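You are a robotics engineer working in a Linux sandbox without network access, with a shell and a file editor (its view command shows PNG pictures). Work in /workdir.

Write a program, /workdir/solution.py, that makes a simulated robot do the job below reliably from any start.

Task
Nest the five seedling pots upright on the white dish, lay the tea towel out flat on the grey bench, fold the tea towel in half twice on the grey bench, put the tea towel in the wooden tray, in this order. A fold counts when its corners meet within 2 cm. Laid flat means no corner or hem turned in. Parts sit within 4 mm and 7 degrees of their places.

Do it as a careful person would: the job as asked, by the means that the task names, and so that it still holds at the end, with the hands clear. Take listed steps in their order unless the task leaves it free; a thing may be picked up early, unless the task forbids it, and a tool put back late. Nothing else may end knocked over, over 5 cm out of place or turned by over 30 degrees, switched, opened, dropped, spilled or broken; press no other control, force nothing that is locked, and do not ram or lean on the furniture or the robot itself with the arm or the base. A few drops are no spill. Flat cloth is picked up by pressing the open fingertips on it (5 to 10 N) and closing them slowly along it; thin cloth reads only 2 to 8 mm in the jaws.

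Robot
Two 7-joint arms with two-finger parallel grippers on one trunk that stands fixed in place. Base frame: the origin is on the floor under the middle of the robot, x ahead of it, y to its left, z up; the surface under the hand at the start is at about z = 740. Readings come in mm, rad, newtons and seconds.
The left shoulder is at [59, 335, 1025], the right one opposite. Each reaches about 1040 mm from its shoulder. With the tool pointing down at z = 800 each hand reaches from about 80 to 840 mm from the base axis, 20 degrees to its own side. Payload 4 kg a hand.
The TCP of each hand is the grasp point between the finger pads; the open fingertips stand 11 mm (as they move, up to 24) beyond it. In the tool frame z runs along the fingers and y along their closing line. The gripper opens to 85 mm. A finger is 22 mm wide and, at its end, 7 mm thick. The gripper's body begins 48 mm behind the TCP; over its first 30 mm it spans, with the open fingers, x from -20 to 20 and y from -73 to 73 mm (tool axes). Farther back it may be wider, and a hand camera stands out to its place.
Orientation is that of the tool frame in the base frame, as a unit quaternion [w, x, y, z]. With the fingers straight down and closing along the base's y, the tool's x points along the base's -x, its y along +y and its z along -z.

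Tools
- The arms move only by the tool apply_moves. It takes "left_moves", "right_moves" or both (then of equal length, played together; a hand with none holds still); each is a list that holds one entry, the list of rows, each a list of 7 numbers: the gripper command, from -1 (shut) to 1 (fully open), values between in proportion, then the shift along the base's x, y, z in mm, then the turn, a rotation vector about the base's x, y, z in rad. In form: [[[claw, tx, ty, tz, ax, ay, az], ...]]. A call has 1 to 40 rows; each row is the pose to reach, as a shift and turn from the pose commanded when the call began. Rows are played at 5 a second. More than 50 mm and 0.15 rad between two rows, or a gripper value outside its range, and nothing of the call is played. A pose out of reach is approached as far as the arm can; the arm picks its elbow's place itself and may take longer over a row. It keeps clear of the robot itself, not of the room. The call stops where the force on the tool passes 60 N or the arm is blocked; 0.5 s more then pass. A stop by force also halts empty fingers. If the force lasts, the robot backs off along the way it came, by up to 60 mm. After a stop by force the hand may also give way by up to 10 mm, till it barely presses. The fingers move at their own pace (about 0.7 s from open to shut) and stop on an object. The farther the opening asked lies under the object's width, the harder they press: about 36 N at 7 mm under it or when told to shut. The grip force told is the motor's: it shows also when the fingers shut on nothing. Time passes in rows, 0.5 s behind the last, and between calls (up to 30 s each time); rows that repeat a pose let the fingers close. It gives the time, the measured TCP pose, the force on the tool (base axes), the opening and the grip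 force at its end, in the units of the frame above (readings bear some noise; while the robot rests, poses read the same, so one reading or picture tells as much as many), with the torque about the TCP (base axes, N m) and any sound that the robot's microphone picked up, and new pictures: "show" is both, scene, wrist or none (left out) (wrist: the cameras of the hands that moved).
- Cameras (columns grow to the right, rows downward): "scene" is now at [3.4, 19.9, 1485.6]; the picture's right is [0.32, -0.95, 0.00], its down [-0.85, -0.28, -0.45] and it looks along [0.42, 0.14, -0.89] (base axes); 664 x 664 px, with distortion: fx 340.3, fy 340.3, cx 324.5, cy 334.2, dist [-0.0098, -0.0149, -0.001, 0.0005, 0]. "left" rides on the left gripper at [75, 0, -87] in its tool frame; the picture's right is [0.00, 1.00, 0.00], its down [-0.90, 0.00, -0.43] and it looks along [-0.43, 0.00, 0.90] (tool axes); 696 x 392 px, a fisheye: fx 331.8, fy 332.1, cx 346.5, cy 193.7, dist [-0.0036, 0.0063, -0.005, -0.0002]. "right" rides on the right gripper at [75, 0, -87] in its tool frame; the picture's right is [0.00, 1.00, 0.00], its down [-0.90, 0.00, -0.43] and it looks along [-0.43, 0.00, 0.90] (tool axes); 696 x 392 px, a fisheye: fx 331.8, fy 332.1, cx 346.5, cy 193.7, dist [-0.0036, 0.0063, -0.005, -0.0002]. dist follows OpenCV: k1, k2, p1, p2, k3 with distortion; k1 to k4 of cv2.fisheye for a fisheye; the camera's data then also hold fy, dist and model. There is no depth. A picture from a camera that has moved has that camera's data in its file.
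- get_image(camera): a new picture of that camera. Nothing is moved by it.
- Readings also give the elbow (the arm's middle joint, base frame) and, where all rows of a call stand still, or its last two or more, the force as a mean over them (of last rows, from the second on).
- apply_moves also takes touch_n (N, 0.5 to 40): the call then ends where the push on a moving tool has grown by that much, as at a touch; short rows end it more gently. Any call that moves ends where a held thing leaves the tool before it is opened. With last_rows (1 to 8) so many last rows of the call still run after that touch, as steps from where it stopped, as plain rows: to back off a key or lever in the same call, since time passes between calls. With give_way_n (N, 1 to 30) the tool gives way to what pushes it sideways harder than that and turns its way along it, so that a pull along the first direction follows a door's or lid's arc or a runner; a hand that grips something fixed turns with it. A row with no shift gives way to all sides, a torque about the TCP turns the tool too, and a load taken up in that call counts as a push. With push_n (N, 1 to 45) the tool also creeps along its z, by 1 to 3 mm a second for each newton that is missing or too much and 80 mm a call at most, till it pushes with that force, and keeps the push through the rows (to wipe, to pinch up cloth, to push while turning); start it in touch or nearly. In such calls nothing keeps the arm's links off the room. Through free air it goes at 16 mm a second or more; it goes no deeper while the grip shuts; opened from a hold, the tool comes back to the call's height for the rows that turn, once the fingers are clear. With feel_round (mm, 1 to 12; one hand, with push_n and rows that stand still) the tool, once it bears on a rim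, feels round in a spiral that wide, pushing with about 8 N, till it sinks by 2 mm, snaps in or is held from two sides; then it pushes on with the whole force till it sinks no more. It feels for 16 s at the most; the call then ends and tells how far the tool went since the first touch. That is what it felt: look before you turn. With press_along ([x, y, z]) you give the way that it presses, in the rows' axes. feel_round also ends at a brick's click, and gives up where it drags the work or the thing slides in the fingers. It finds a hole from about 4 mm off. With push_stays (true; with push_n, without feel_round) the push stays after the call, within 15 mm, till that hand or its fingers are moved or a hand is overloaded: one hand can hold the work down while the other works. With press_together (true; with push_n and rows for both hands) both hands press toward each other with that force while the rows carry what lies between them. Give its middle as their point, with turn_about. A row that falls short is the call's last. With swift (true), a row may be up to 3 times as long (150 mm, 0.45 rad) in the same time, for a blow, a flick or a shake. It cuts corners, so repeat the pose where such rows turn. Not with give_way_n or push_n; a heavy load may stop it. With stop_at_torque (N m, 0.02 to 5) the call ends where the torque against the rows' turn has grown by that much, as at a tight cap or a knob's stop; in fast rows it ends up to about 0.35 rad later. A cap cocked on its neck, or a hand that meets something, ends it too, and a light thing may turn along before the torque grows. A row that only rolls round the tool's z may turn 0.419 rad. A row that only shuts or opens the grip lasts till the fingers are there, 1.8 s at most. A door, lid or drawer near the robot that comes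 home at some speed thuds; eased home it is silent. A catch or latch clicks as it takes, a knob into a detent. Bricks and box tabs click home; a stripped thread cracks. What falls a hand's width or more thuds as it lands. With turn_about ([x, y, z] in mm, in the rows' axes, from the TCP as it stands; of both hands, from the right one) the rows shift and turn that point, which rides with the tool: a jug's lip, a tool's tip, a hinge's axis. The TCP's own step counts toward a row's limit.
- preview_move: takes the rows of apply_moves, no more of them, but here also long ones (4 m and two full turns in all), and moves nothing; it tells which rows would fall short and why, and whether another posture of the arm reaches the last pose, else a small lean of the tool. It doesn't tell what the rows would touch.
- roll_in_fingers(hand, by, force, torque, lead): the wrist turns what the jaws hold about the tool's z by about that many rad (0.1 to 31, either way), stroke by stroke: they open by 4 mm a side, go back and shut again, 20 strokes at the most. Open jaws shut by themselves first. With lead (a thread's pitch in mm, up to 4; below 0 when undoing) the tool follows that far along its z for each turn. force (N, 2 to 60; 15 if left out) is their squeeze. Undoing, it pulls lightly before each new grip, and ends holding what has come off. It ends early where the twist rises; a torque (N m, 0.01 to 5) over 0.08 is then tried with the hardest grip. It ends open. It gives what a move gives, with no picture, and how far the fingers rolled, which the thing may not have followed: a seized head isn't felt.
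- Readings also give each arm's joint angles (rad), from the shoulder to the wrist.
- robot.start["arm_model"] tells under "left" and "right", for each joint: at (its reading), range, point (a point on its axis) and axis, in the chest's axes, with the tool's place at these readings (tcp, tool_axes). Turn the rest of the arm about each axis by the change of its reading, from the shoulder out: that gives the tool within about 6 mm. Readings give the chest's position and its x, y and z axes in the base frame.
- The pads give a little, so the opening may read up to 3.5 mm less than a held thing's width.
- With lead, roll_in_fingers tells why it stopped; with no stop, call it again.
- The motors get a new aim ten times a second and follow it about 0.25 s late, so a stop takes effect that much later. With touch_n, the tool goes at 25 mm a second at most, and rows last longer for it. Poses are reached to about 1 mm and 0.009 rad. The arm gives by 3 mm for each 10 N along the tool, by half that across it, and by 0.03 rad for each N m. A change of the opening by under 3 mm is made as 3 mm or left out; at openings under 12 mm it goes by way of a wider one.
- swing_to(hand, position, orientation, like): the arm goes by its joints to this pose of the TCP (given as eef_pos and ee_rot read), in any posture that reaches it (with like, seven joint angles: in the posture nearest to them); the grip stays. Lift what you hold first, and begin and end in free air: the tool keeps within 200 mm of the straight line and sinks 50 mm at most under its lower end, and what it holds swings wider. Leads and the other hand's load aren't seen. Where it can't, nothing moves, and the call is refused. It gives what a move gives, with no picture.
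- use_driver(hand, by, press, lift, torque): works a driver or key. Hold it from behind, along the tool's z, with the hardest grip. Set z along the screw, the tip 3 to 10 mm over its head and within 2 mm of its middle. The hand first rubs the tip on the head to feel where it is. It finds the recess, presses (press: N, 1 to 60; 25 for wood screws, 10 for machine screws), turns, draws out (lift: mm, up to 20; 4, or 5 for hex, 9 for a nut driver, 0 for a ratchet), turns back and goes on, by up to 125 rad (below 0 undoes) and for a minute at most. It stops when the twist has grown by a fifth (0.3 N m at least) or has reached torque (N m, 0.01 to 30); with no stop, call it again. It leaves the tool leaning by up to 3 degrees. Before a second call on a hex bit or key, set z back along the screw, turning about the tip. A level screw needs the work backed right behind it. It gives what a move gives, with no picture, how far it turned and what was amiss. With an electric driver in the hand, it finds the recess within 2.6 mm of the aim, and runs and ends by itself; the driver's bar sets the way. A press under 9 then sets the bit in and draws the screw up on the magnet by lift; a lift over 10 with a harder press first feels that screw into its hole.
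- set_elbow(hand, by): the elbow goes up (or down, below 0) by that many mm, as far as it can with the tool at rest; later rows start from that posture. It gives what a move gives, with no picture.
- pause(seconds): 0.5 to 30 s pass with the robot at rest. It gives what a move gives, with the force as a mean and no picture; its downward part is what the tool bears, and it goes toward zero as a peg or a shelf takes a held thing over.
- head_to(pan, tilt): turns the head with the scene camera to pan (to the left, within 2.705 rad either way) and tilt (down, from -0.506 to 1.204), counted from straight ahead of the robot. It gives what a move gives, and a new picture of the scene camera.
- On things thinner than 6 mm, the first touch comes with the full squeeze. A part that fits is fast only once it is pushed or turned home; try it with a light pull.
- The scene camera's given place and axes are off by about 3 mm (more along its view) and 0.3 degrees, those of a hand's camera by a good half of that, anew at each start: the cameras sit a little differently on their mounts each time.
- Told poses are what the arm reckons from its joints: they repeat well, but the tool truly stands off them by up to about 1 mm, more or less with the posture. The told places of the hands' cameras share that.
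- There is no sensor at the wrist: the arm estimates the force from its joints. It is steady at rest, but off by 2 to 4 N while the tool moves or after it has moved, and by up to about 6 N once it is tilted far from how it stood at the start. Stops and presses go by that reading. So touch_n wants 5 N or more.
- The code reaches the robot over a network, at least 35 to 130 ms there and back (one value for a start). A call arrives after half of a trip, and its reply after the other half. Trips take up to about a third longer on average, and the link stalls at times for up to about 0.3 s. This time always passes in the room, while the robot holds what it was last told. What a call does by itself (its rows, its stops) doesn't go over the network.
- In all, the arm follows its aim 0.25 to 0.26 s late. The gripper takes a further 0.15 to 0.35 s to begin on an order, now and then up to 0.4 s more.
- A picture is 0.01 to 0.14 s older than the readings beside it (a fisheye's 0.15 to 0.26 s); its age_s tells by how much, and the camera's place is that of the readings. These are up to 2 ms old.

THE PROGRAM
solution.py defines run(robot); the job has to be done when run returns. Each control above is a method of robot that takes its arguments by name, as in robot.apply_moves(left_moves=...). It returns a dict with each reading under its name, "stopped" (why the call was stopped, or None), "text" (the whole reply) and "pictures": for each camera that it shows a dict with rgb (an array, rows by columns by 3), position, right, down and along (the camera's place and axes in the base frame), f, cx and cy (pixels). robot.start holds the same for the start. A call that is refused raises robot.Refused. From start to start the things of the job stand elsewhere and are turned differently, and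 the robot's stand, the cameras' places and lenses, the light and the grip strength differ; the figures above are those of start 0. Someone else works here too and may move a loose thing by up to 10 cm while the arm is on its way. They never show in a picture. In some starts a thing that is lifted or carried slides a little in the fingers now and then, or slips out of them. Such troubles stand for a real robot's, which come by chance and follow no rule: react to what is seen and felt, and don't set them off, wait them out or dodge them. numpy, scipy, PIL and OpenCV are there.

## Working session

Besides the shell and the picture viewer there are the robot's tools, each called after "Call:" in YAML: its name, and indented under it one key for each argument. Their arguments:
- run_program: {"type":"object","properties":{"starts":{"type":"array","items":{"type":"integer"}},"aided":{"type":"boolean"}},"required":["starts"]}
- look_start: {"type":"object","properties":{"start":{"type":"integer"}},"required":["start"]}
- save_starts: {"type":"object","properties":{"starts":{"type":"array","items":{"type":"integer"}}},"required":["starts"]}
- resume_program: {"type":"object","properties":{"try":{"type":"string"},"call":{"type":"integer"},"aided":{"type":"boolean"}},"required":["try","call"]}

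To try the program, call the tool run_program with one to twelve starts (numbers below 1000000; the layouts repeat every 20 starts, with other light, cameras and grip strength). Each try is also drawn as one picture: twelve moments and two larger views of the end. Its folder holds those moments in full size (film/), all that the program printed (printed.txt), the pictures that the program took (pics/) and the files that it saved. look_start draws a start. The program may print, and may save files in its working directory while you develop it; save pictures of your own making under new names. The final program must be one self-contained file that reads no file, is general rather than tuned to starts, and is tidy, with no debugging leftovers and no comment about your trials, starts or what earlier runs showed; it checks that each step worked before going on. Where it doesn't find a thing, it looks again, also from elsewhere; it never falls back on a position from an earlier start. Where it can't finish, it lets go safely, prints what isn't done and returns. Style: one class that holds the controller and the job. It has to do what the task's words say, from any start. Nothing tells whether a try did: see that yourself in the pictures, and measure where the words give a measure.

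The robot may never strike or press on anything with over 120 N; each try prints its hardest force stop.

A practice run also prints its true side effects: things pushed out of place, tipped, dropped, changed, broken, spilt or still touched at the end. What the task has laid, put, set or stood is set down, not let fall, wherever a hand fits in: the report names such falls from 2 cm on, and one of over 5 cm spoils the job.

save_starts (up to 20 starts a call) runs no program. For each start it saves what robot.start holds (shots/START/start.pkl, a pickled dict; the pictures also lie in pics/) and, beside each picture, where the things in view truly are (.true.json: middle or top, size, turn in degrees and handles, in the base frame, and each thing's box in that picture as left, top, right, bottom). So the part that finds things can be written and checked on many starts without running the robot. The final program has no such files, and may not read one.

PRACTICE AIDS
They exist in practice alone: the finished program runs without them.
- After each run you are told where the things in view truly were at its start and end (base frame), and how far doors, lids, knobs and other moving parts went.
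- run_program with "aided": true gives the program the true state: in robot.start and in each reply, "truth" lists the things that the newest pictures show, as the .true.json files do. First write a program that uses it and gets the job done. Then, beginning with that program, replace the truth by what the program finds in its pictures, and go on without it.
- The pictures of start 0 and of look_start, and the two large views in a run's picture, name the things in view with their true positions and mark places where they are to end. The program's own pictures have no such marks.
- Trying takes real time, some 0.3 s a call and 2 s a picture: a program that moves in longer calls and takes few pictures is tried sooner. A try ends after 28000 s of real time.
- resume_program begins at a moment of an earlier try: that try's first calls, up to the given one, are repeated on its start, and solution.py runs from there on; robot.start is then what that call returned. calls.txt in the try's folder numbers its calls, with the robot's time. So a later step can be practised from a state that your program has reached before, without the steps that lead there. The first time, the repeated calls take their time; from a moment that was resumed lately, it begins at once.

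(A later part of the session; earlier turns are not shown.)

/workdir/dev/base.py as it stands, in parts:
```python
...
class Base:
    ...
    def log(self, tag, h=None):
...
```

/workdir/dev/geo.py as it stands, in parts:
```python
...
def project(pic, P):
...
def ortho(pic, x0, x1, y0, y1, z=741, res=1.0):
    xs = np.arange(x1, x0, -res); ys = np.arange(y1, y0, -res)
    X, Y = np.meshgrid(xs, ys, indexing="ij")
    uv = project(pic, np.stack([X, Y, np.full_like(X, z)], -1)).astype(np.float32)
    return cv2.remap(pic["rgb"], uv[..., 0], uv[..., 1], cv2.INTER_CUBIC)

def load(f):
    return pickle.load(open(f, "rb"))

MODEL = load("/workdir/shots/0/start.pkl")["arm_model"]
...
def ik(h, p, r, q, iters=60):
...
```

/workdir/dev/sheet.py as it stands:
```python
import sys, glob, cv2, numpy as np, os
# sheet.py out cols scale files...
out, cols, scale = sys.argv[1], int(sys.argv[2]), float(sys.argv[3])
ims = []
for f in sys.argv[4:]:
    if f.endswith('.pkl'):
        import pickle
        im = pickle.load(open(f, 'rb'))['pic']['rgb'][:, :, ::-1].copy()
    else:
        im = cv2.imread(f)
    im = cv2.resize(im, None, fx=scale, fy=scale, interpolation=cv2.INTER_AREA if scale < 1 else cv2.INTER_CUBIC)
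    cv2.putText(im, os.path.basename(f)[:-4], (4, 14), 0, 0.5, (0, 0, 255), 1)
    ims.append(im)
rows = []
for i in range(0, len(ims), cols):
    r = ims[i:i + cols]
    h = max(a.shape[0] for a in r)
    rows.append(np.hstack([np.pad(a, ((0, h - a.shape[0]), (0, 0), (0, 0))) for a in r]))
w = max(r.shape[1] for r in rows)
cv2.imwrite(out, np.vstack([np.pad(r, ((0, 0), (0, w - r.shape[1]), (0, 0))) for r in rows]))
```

View /workdir/viz/a.png

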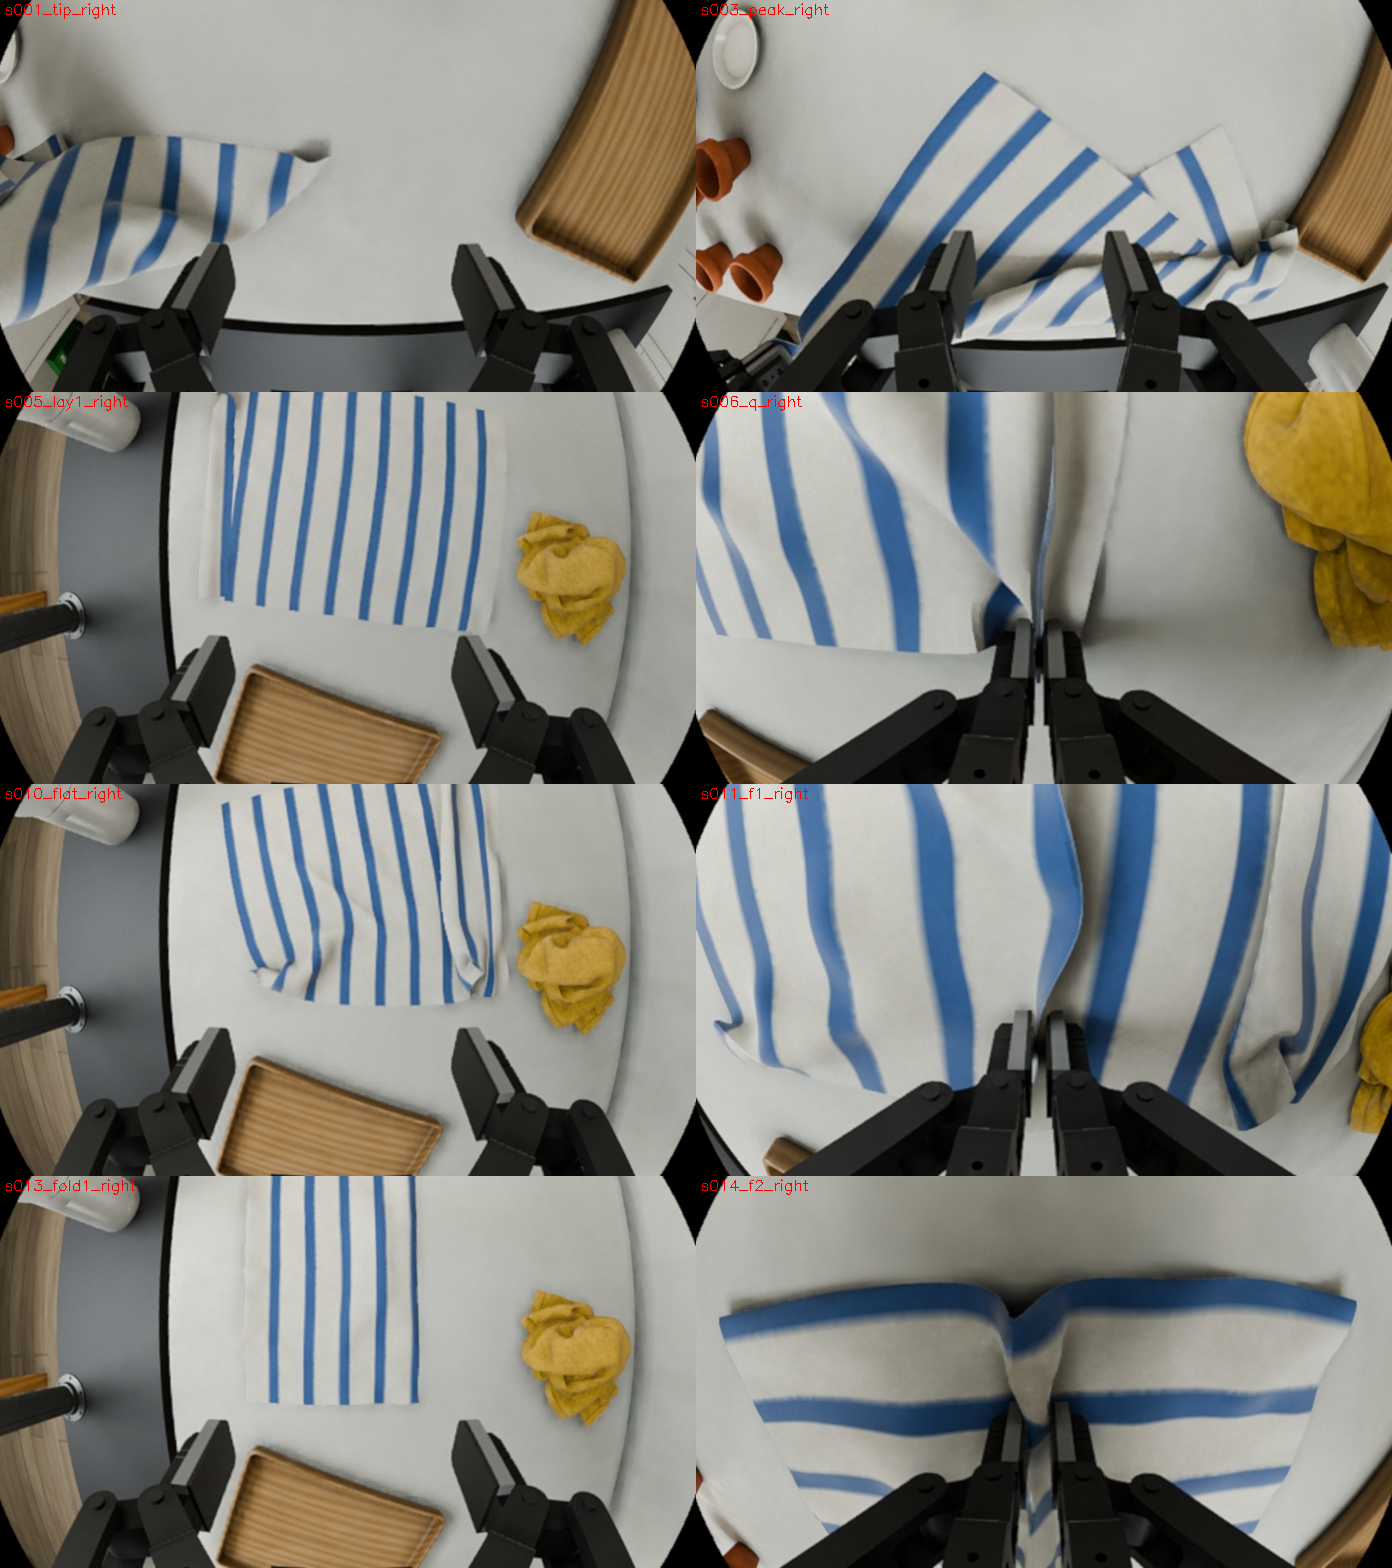

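View /workdir/viz/b.png

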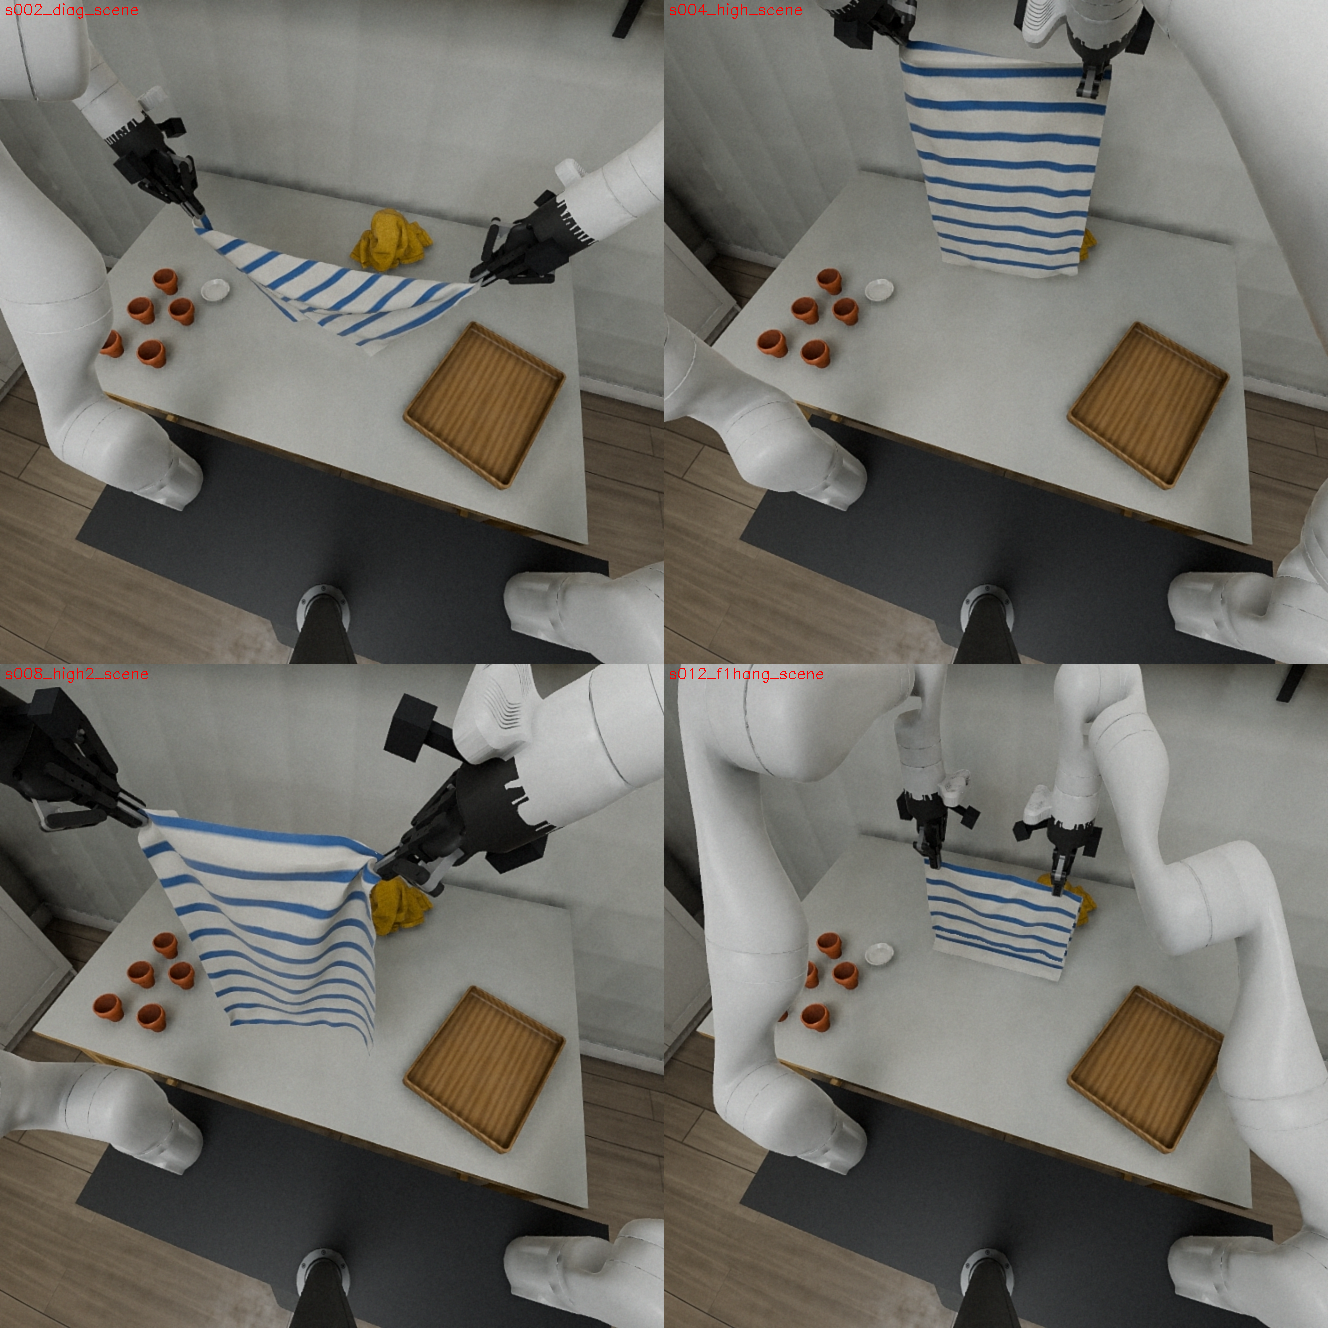

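```bash
cd /workdir; python -c "
import sys; sys.path.insert(0,'dev')
from geo import *
import json
for h in ('left','right'):
    m=MODEL[h]; print(h, m['range'], m['at']); print(np.round(m['point']).tolist(), m['tcp'])
t=json.load(open('shots/4/pics/000_scene.true.json'))
print(json.dumps(t)[:2500])
s=load('shots/4/start.pkl'); print(s.keys()); print({k:v for k,v in s['pictures']['left'].items() if k!='rgb'})
"; python dev/sheet.py viz/a.png 3 0.66 $(for i in 0 1 2 3 4 5 6 7 8 9 10 11; do ls shots/$i/pics/000_left.png; done)
```

```text
left [[-3.05433, 3.05433], [-2.19911, 2.19911], [-3.05433, 3.05433], [0.03491, 2.53073], [-3.05433, 3.05433], [-2.04204, 2.04204], [-3.05433, 3.05433]] [-0.11903, 0.52831, 0.60441, 1.39871, -0.30107, 1.30795, -2.40419]
[[60.0, 330.0, -128.0], [59.0, 335.0, 0.0], [164.0, 354.0, 182.0], [273.0, 362.0, 362.0], [426.0, 492.0, 305.0], [501.0, 561.0, 278.0], [501.0, 561.0, 110.0]] [501.3, 560.9, -31.7]
right [[-3.05433, 3.05433], [-2.19911, 2.19911], [-3.05433, 3.05433], [0.03491, 2.53073], [-3.05433, 3.05433], [-2.04204, 2.04204], [-3.05433, 3.05433]] [0.8683, 0.43494, -0.00698, 1.25803, 0.00279, 1.44915, 2.26701]
[[60.0, -330.0, -128.0], [64.0, -334.0, 0.0], [126.0, -270.0, 191.0], [179.0, -198.0, 382.0], [306.0, -35.0, 356.0], [374.0, 46.0, 343.0], [373.0, 46.0, 176.0]] [373.3, 45.5, 33.9]
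{"time_s": 0.0, "things": [{"name": "white dish", "centre": [510.0, 474.0, 746.0], "size": [74.0, 74.0, 12.0], "yaw": -116.0, "tilt": 0, "foot_top_z": [740.0, 752.0], "box": [206, 218, 235, 241]}, {"name": "seedling pot", "centre": [275.0, 618.0, 768.0], "size": [58.0, 58.0, 56.0], "yaw": -79.0, "tilt": 0, "foot_top_z": [740.0, 796.0], "box": [98, 268, 130, 297]}, {"name": "seedling pot", "centre": [282.0, 508.0, 768.0], "size": [58.0, 58.0, 56.0], "yaw": -96.0, "tilt": 0, "foot_top_z": [740.0, 796.0], "box": [142, 278, 172, 307]}, {"name": "seedling pot", "centre": [380.0, 598.0, 768.0], "size": [58.0, 58.0, 56.0], "yaw": -64.0, "tilt": 0, "foot_top_z": [740.0, 796.0], "box": [131, 235, 160, 264]}, {"name": "seedling pot", "centre": [407.0, 502.0, 768.0], "size": [58.0, 58.0, 56.0], "yaw": -88.0, "tilt": 0, "foot_top_z": [740.0, 796.0], "box": [172, 236, 200, 266]}, {"name": "seedling pot", "centre": [480.0, 590.0, 768.0], "size": [58.0, 58.0, 56.0], "yaw": -127.0, "tilt": 0, "foot_top_z": [740.0, 796.0], "box": [156, 205, 182, 235]}, {"name": "tea towel", "centre": [448.0, 157.0, 766.0], "corners": [[391.0, 271.0, 742.0], [389.0, 51.0, 755.0], [526.0, 28.0, 756.0], [466.0, 305.0, 741.0]], "top_z": 818.0, "own_corners": [[466.0, 305.0, 741.0], [388.0, 156.0, 743.0], [527.0, 67.0, 741.0], [435.0, 152.0, 816.0]], "lies_open": 0.2, "box": [274, 252, 390, 323]}, {"name": "grey bench", "top": [580.0, 180.0, 740.0], "size": [1210.0, 790.0], "yaw": 90.0}, {"name": "linen tray", "top": [413.0, -221.0, 746.0], "size": [223.0, 298.0], "yaw": -112.0}, {"name": "wooden tray", "centre": [413.0, -221.0, 755.0], "size": [235.0, 310.0, 30.0], "yaw": -112.0, "tilt": 0, "foot_top_z": [740.0, 770.0], "box": [406, 268, 573, 434]}]}
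dict_keys(['stopped', 'text', 'time_s', 'left_eef_pos', 'left_ee_rot', 'left_contact_force', 'left_torque', 'left_finger_gap', 'left_finger_force', 'left_joint angles', 'left_elbow', 'right_eef_pos', 'right_ee_rot', 'right_contact_force', 'right_torque', 'right_finger_gap', 'right_finger_force', 'right_joint angles', 'right_elbow', 'chest position', 'chest axes', 'head pan, tilt', 'pictures', 'arm_model'])
{'position': array([ 365.9,  617.1, 1117.2]), 'right': array([ 1.8e-03,  1.0e+00, -8.0e-04]), 'down': array([ 0.9033, -0.0013,  0.429 ]), 'along': array([ 0.429 , -0.0015, -0.9033]), 'f': 331.8, 'cx': 346.5, 'cy': 193.7, 'fy': 332.1, 'dist': array([-0.0036,  0.0063, -0.005 , -0.0002]), 'model': 'fisheye', 'age_s': 0.214}
```

View /workdir/viz/a.png

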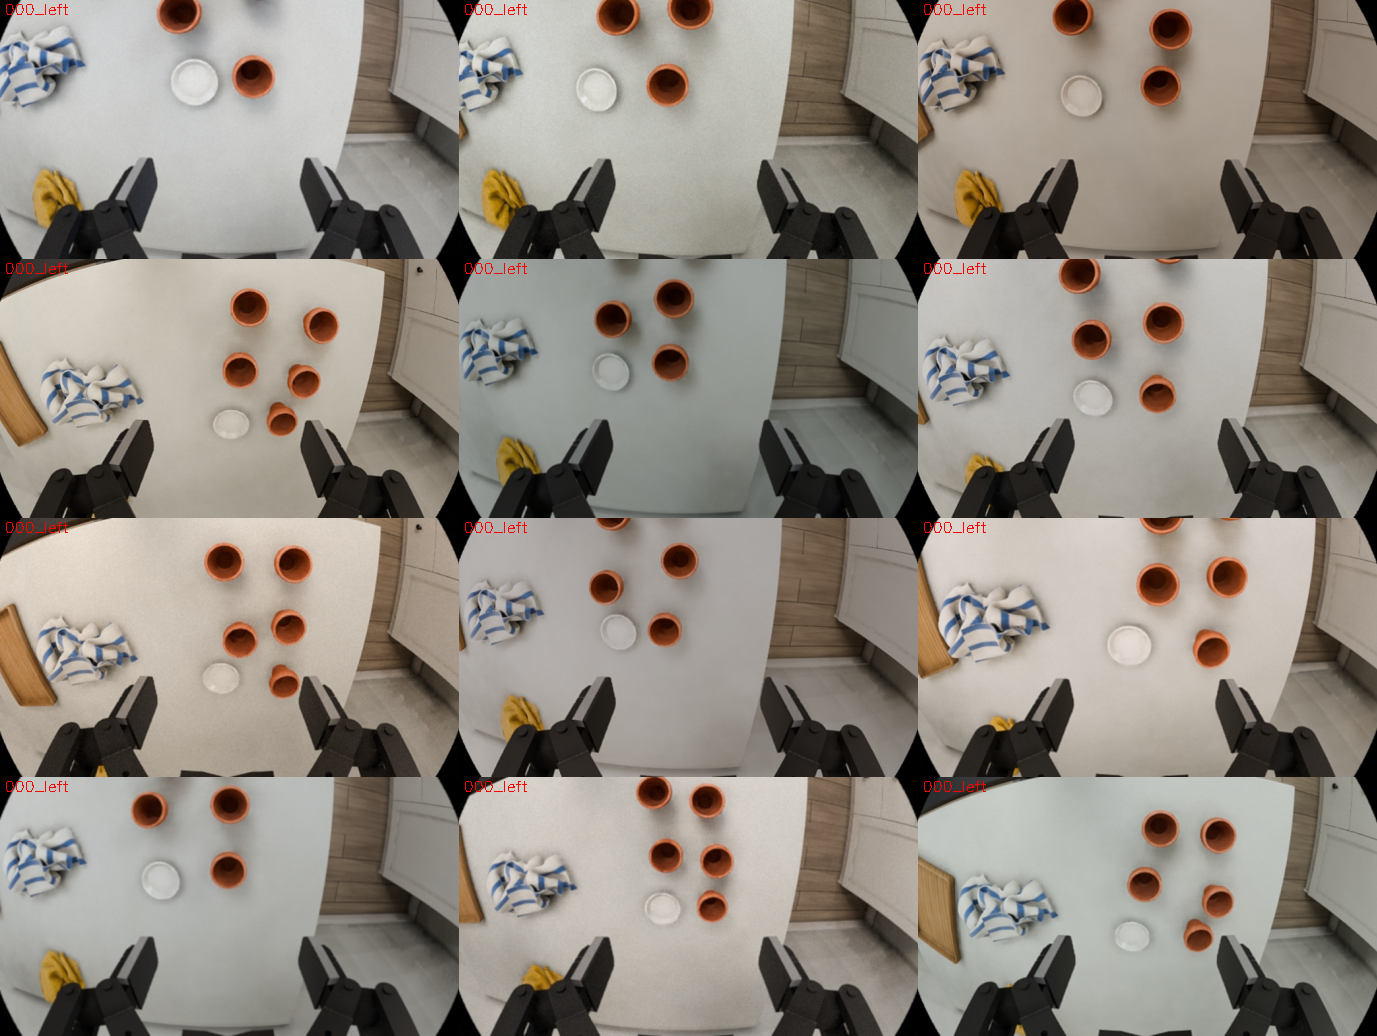

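```bash
cd /workdir; cat > dev/col.py <<'E'
import sys; sys.path.insert(0,'dev')
from geo import *
import json
def white(pic):
    X,Y=np.meshgrid(np.arange(220,900,15),np.arange(-400,750,15))
    P=np.c_[X.ravel(),Y.ravel(),np.full(X.size,740)]
    uv=project(pic,P).round().astype(int); h,w=pic['rgb'].shape[:2]
    ok=(uv[:,0]>=0)&(uv[:,0]<w)&(uv[:,1]>=0)&(uv[:,1]<h)
    c=pic['rgb'][uv[ok,1],uv[ok,0]].astype(float)
    return np.median(c[c.min(1)>=np.median(c.min(1))],0)
for s in range(0,20,2):
    S=load(f'shots/{s}/start.pkl')
    for cam in ('scene','left'):
        pic=S['pictures'][cam]; W=white(pic)
        l=np.log((pic['rgb']+4.)/(W+4)); a=l[...,0]-l[...,1]; b=l[...,1]-l[...,2]
        T=json.load(open(f'shots/{s}/pics/000_{cam}.true.json'))['things']
        out=f'{s} {cam[0]} W{W.astype(int)}'
        for name in ('seedling pot','wooden tray'):
            pts=[]
            for t in T:
                if t['name']==name:
                    c=np.array(t['centre']); r=26 if 'pot' in name else 110
                    g=np.random.RandomState(0).uniform(-1,1,(400,2)); g=g[np.hypot(*g.T)<1]*r
                    pts.append(np.c_[c[:2]+g,np.full(len(g),796 if 'pot' in name else 746)])
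            if not pts: continue
            uv=project(pic,np.vstack(pts)).round().astype(int); h,w=a.shape
            ok=(uv[:,0]>=0)&(uv[:,0]<w)&(uv[:,1]>=0)&(uv[:,1]<h); uv=uv[ok]
            if len(uv)>20: out+=f' {name[-4:]} a{np.percentile(a[uv[:,1],uv[:,0]],[10,50,90]).round(2)} b{np.percentile(b[uv[:,1],uv[:,0]],[10,50,90]).round(2)}'
        m=cv2.blur(a+b,(3,3)); m[l[...,2]<-1.2]=0
        out+=f' blue {np.percentile(m,0.05):.2f}'
        print(out)
E
python dev/col.py
```

```text
0 s W[174 170 167]  pot a[0.25 0.74 0.91] b[0.12 0.56 0.82] tray a[0.26 0.29 0.33] b[0.4  0.45 0.55] blue -0.63
0 l W[200 200 199]  pot a[0.5  0.82 1.23] b[0.3  0.52 0.82] blue -0.97
2 s W[156 145 134]  pot a[0.59 0.78 1.03] b[0.55 0.83 1.43] tray a[0.3  0.33 0.37] b[0.55 0.63 0.75] blue -0.58
2 l W[172 160 148]  pot a[0.53 0.99 1.37] b[0.35 0.71 1.25] blue -0.87
4 s W[146 147 140]  pot a[0.59 0.76 1.01] b[0.45 0.65 1.17] tray a[0.29 0.32 0.36] b[0.48 0.54 0.62] blue -0.82
4 l W[149 154 149]  pot a[0.59 0.92 1.3 ] b[0.37 0.58 1.07] blue -0.92
6 s W[156 145 132]  pot a[0.56 0.83 1.07] b[0.43 0.98 1.46] tray a[0.31 0.34 0.38] b[0.53 0.62 0.75] blue -0.60
6 l W[195 184 170]  pot a[0.52 0.79 1.09] b[0.36 0.79 1.31] tray a[0.26 0.28 0.32] b[0.36 0.43 0.52] blue -0.75
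8 s W[185 175 160]  pot a[0.02 0.75 0.91] b[0.01 0.83 1.44] tray a[0.27 0.31 0.35] b[0.47 0.55 0.66] blue -0.57
8 l W[202 193 185]  pot a[0.58 0.79 1.01] b[0.46 0.83 1.34] tray a[0.24 0.27 0.3 ] b[0.38 0.44 0.53] blue -0.87
10 s W[148 146 144]  pot a[0.18 0.76 1.  ] b[0.08 0.64 1.09] tray a[0.31 0.34 0.39] b[0.49 0.56 0.67] blue -0.82
10 l W[195 189 181]  pot a[0.58 0.85 1.22] b[0.39 0.65 1.16] tray a[0.26 0.29 0.34] b[0.38 0.44 0.5 ] blue -0.82
12 s W[167 164 150]  pot a[0.53 0.73 0.99] b[0.44 0.83 1.41] tray a[0.28 0.31 0.36] b[0.5  0.59 0.73] blue -0.55
12 l W[138 134 129]  pot a[0.62 0.97 1.36] b[0.19 0.66 1.22] blue -0.80
14 s W[183 178 173]  pot a[0.39 0.78 0.93] b[0.21 0.72 1.04] tray a[0.29 0.32 0.35] b[0.46 0.53 0.61] blue -0.65
14 l W[167 159 150]  pot a[0.61 0.93 1.29] b[0.35 0.62 0.9 ] blue -0.94
16 s W[179 178 169]  pot a[0.56 0.71 1.  ] b[0.44 0.61 1.14] tray a[0.28 0.31 0.35] b[0.48 0.54 0.64] blue -0.64
16 l W[220 219 210]  pot a[0.52 0.84 1.27] b[0.35 0.81 1.49] blue -0.72
18 s W[163 155 143]  pot a[0.48 0.8  1.14] b[0.33 0.96 1.58] tray a[0.3  0.34 0.38] b[0.55 0.63 0.79] blue -0.68
18 l W[180 172 159]  pot a[0.51 0.85 1.23] b[0.36 0.84 1.21] tray a[0.26 0.28 0.31] b[0.41 0.46 0.55] blue -0.80
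```

```bash
cd /workdir; cat > dev/meas.py <<'E'
import sys,glob; sys.path.insert(0,'dev')
from geo import *
from scipy import ndimage as ni
for f in sys.argv[1:]:
    D=load(f); pic=D['pic']
    T=D['truth']
    c=np.array([t for t in T if t['name']=='tea towel'][0]['own_corners']); print(f,c.tolist(), np.linalg.norm(c[1]-c[2]), np.linalg.norm(c[0]-c[3]))
    o=ortho(pic,150,750,-50,450,742,1.0).astype(float)
    l=np.log(o+4); m=l[...,2]-l[...,0]; m-=np.median(m)
    lab,n=ni.label(m>0.35)
    rows=[]
    for k in range(1,n+1):
        I,J=np.nonzero(lab==k)
        if len(I)<800: continue
        P=np.c_[750-I,450-J].astype(float); mu=P.mean(0); u,s,vt=np.linalg.svd(P-mu,full_matrices=False); t=(P-mu)@vt[0]
        print('  ',mu.round(1),'len',round(t.max()-t.min(),1),'w',round(len(I)/(t.max()-t.min()),1),'ang',round(np.degrees(np.arctan(vt[0][0]/vt[0][1])),1))
E
python dev/meas.py runs/010_start4/s005*.pkl runs/010_start18/s005*.pkl runs/010_start4/s013*.pkl; ls runs/*/*peak*.pkl runs/00[789]*/*.pkl
```

```text
runs/010_start4/s005_lay1_right.pkl [[269.0, 343.0, 795.0], [698.0, 326.0, 741.0], [659.0, -14.0, 744.0], [284.0, 41.0, 743.0]] 342.24260401066374 306.8110167513546
   [638.2 158.4] len 338.6 w 12.5 ang 6.4
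   [589.2 165. ] len 338.7 w 12.9 ang 6.2
   [540.4 170. ] len 339.4 w 12.7 ang 6.2
   [491.5 177.2] len 338.2 w 13.1 ang 6.3
   [442.4 180. ] len 328.7 w 12.6 ang 6.3
   [392.9 183.7] len 323.9 w 12.5 ang 6.2
   [344.1 188.3] len 320.7 w 12.1 ang 6.0
   [284.9 196.2] len 319.1 w 24.5 ang 3.2
runs/010_start18/s005_high_scene.pkl [[640.0, 352.0, 1276.0], [629.0, 318.0, 797.0], [650.0, -11.0, 828.0], [634.0, 31.0, 1262.0]] 331.12384390134156 321.36116753584275
   [721.7 190.5] len 335.2 w 11.1 ang -3.7
runs/010_start4/s013_fold1_right.pkl [[510.0, 349.0, 742.0], [514.0, 348.0, 741.0], [517.0, 5.0, 741.0], [512.0, 10.0, 741.0]] 343.0131192826303 339.00737455105605
   [538.6 161.4] len 330.0 w 7.5 ang 0.0
   [491.4 169.6] len 327.1 w 13.1 ang 0.4
   [442.8 167.7] len 328.0 w 12.0 ang 0.2
   [393.9 168.2] len 330.0 w 12.9 ang 0.1
   [344.6 173.1] len 332.0 w 12.2 ang 0.0
runs/006_start9/s001_peak_left.pkl
runs/007_start0/s001_tip_right.pkl
runs/007_start0/s002_pinched_right.pkl
runs/007_start0/s003_diag_scene.pkl
runs/007_start0/s004_peak_right.pkl
runs/007_start0/s004_peak_right.pkl
runs/007_start0/s005_peak_scene.pkl
runs/007_start0/s005_peak_scene.pkl
runs/008_start0/s001_tip_right.pkl
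runs/008_start0/s002_pinched_right.pkl
runs/008_start0/s003_diag_scene.pkl
runs/008_start0/s004_peak_right.pkl
runs/008_start0/s004_peak_right.pkl
runs/008_start0/s005_peak_scene.pkl
runs/008_start0/s005_peak_scene.pkl
runs/008_start0/s006_pinched_right.pkl
runs/008_start0/s007_high_scene.pkl
runs/008_start0/s008_laid_scene.pkl
runs/008_start0/s009_free_scene.pkl
runs/008_start0/s010_free_right.pkl
runs/009_start0/s001_pinched_left.pkl
runs/009_start0/s002_after_left.pkl
runs/009_start0/s003_pinched_left.pkl
runs/009_start0/s004_after_left.pkl
runs/009_start0/s005_pinched_left.pkl
runs/009_start0/s006_after_left.pkl
runs/010_start0/s004_peak_right.pkl
runs/010_start10/s005_peak_right.pkl
runs/010_start18/s004_peak_right.pkl
runs/010_start2/s005_peak_right.pkl
runs/010_start3/s003_peak_right.pkl
runs/010_start4/s003_peak_right.pkl
runs/010_start5/s003_peak_right.pkl
runs/010_start7/s003_peak_right.pkl
```

```bash
cd /workdir; cat > dev/lanes.py <<'E'
import json,numpy as np
for s in range(20):
    T=json.load(open(f'shots/{s}/pics/000_scene.true.json'))['things']
    g=lambda n:[t for t in T if t['name']==n]
    tr=g('wooden tray')[0]; a=np.radians(tr['yaw']); e=np.array([[np.cos(a),np.sin(a)],[-np.sin(a),np.cos(a)]])
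    C=np.array([tr['centre'][:2]+i*117.5*e[0]+j*155*e[1] for i in(-1,1) for j in(-1,1)])
    C=C[np.argsort(-C[:,1])]
    d=g('white dish'); 
    if not d: d=[t for t in json.load(open(f'shots/{s}/pics/000_left.true.json'))['things'] if t['name']=='white dish']
    d=d[0]['centre']
    print(s,'dish',d[:2],'tray',tr['centre'][:2],(tr['yaw']+90+90)%180-90,C[:2].round().tolist(),'gap',round(d[1]-37-C[0,1]),'mid',round((d[1]-37+C[0,1])/2))
E
python dev/lanes.py
```

```text
0 dish [507.0, 508.0] tray [392.0, -193.0] 9.0 [[527.0, -53.0], [221.0, -101.0]] gap 524 mid 209
1 dish [506.0, 419.0] tray [488.0, -188.0] 19.0 [[596.0, -26.0], [303.0, -127.0]] gap 408 mid 178
2 dish [516.0, 462.0] tray [477.0, -170.0] 18.0 [[588.0, -10.0], [293.0, -106.0]] gap 435 mid 207
3 dish [514.0, 488.0] tray [470.0, -206.0] 22.0 [[570.0, -39.0], [282.0, -155.0]] gap 490 mid 206
4 dish [510.0, 474.0] tray [413.0, -221.0] -22.0 [[313.0, -54.0], [601.0, -170.0]] gap 491 mid 192
5 dish [511.0, 482.0] tray [456.0, -225.0] 1.0 [[609.0, -105.0], [299.0, -110.0]] gap 550 mid 170
6 dish [505.0, 479.0] tray [482.0, -148.0] 11.0 [[612.0, -3.0], [307.0, -62.0]] gap 445 mid 219
7 dish [509.0, 482.0] tray [382.0, -178.0] -8.0 [[245.0, -40.0], [552.0, -83.0]] gap 485 mid 202
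8 dish [498.0, 548.0] tray [422.0, -31.0] 15.0 [[541.0, 123.0], [242.0, 42.0]] gap 388 mid 317
9 dish [508.0, 472.0] tray [414.0, -227.0] -13.0 [[289.0, -78.0], [591.0, -147.0]] gap 513 mid 179
10 dish [512.0, 497.0] tray [407.0, -212.0] 3.0 [[556.0, -87.0], [246.0, -103.0]] gap 547 mid 187
11 dish [511.0, 464.0] tray [454.0, -158.0] -24.0 [[360.0, 12.0], [643.0, -114.0]] gap 415 mid 220
12 dish [508.0, 472.0] tray [489.0, -127.0] 11.0 [[619.0, 18.0], [314.0, -41.0]] gap 417 mid 226
13 dish [506.0, 463.0] tray [454.0, -137.0] 16.0 [[571.0, 19.0], [273.0, -67.0]] gap 407 mid 222
14 dish [504.0, 430.0] tray [415.0, -196.0] -26.0 [[327.0, -22.0], [606.0, -158.0]] gap 415 mid 185
15 dish [509.0, 488.0] tray [487.0, -132.0] -1.0 [[334.0, -12.0], [644.0, -17.0]] gap 463 mid 220
16 dish [509.0, 449.0] tray [480.0, -169.0] -23.0 [[383.0, -0.0], [669.0, -121.0]] gap 412 mid 206
17 dish [511.0, 481.0] tray [408.0, -139.0] -2.0 [[257.0, -16.0], [567.0, -27.0]] gap 460 mid 214
18 dish [505.0, 456.0] tray [430.0, -182.0] 5.0 [[574.0, -51.0], [265.0, -78.0]] gap 470 mid 184
19 dish [506.0, 476.0] tray [420.0, -229.0] -26.0 [[332.0, -55.0], [611.0, -191.0]] gap 494 mid 192
```

```bash
cd /workdir; df -h . | tail -1; du -sh runs; ls runs/010_start4/pics | head -12; cat runs/010_start4/pics/$(ls runs/010_start4/pics | grep json | sed -n 6p) | cut -c1-900; ls runs/010_start4/film; python - <<'E'
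import pickle
D=pickle.load(open('runs/010_start4/s013_fold1_right.pkl','rb')); print(D['state']); 
E
```

```text
/dev/vda        252G  1.7G   80G   3% /
265M	runs
000_left.json
000_left.png
000_right.json
000_right.png
000_scene.json
000_scene.png
001_scene.json
001_scene.png
012_right.json
012_right.png
019_scene.json
019_scene.png
{"position": [10.6, 20.6, 1492.6], "right": [0.2954, -0.9554, 0.0], "down": [-0.8035, -0.2485, -0.541], "along": [0.5168, 0.1598, -0.8411], "f": 366.9, "cx": 324.5, "cy": 334.2, "fy": 366.8, "dist": [-0.0098, -0.0149, -0.001, 0.0005, 0], "model": "radial", "age_s": 0.051}
00_0s.png
01_6s.png
02_23s.png
03_35s.png
04_49s.png
05_61s.png
06_74s.png
07_85s.png
08_97s.png
09_113s.png
10_125s.png
11_138s.png
{'stopped': None, 'time_s': 127.6, 'left_eef_pos': [328.9, 559.6, 1045.3], 'left_ee_rot': [0.0, 0.716, -0.698, -0.001], 'left_contact_force': [-1.7, -1.2, 1.1], 'left_torque': [0.22, -0.27, -0.14], 'left_finger_gap': 84.8, 'left_finger_force': 0.1, 'left_joint angles': [-0.173, 0.127, 0.616, 1.745, -0.075, 1.293, 2.353], 'left_elbow': [114.8, 346.1, 1441.9], 'right_eef_pos': [447.6, 57.4, 1082.8], 'right_ee_rot': [-0.12, 0.698, 0.697, 0.117], 'right_contact_force': [-1.2, -0.5, -1.3], 'right_torque': [-0.14, -0.01, -0.08], 'right_finger_gap': 85.3, 'right_finger_force': 0.0, 'right_joint angles': [0.915, 0.428, 0.461, 1.281, -0.496, 1.33, 1.15], 'right_elbow': [173.0, -193.2, 1405.9], "left joints allow a turn about the tool's z of": [0.698, -6.283], "right joints allow a turn about the tool's z of": [4.538, -2.094], 'chest position': [-0.1, -0.2, 1024.8], 'chest axes': [[1.0, 0.0, 0.0], [0.0, 1.0, 0.0], [0.0, 0.0, 1.0]], 'head pan, tilt': [0.3, 1.0]}
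```

```bash
cd /workdir; python - <<'E'
import json,numpy as np,sys
sys.path.insert(0,'dev')
from geo import *
out=[]
for s in range(20):
    P=[]
    for c in ('scene','left'):
        P+=[tuple(t['centre'][:2]) for t in json.load(open(f'shots/{s}/pics/000_{c}.true.json'))['things'] if t['name']=='seedling pot']
    P=np.array(sorted(set(P))); d=np.hypot(P[:,0]-59,P[:,1]-335)
    out.append((s,len(P),round(d.min()),tuple(P[d.argmin()])))
print(out)
q=MODEL['left']['at']
for z in (765,803,900):
  for r in (200,210,220,230,240,250):
    q2,e,er=ik('left',np.array([59+r*.8,335+r*.6,z]),Rot.from_rotvec([np.pi,0,0]),[-0.6,0.3,0,2.3,0,0.6,0.5],200); print(z,r,round(e,1),round(er,3),end=' | ')
  print()
E
```

```text
[(0, 5, 286, (np.float64(284.0), np.float64(511.0))), (1, 5, 243, (np.float64(279.0), np.float64(438.0))), (2, 5, 286, (np.float64(291.0), np.float64(503.0))), (3, 5, 282, (np.float64(278.0), np.float64(513.0))), (4, 5, 282, (np.float64(282.0), np.float64(508.0))), (5, 5, 281, (np.float64(295.0), np.float64(487.0))), (6, 5, 266, (np.float64(276.0), np.float64(488.0))), (7, 5, 284, (np.float64(290.0), np.float64(500.0))), (8, 5, 349, (np.float64(290.0), np.float64(597.0))), (9, 5, 284, (np.float64(290.0), np.float64(500.0))), (10, 5, 273, (np.float64(281.0), np.float64(494.0))), (11, 5, 292, (np.float64(288.0), np.float64(516.0))), (12, 5, 289, (np.float64(280.0), np.float64(522.0))), (13, 5, 292, (np.float64(285.0), np.float64(520.0))), (14, 5, 259, (np.float64(291.0), np.float64(450.0))), (15, 5, 268, (np.float64(280.0), np.float64(487.0))), (16, 5, 279, (np.float64(292.0), np.float64(488.0))), (17, 5, 280, (np.float64(291.0), np.float64(492.0))), (18, 5, 280, (np.float64(294.0), np.float64(488.0))), (19, 5, 271, (np.float64(279.0), np.float64(493.0)))]
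765 200 16.4 0.054 | 765 210 11.4 0.038 | 765 220 6.5 0.022 | 765 230 1.7 0.006 | 765 240 0.4 0.002 | 765 250 0.0 0.0 | 
803 200 10.8 0.034 | 803 210 5.9 0.019 | 803 220 1.0 0.003 | 803 230 0.2 0.001 | 803 240 0.2 0.0 | 803 250 0.1 0.0 | 
900 200 0.0 0.0 | 900 210 0.0 0.0 | 900 220 0.0 0.0 | 900 230 0.0 0.0 | 900 240 0.1 0.001 | 900 250 0.1 0.0 | 
```

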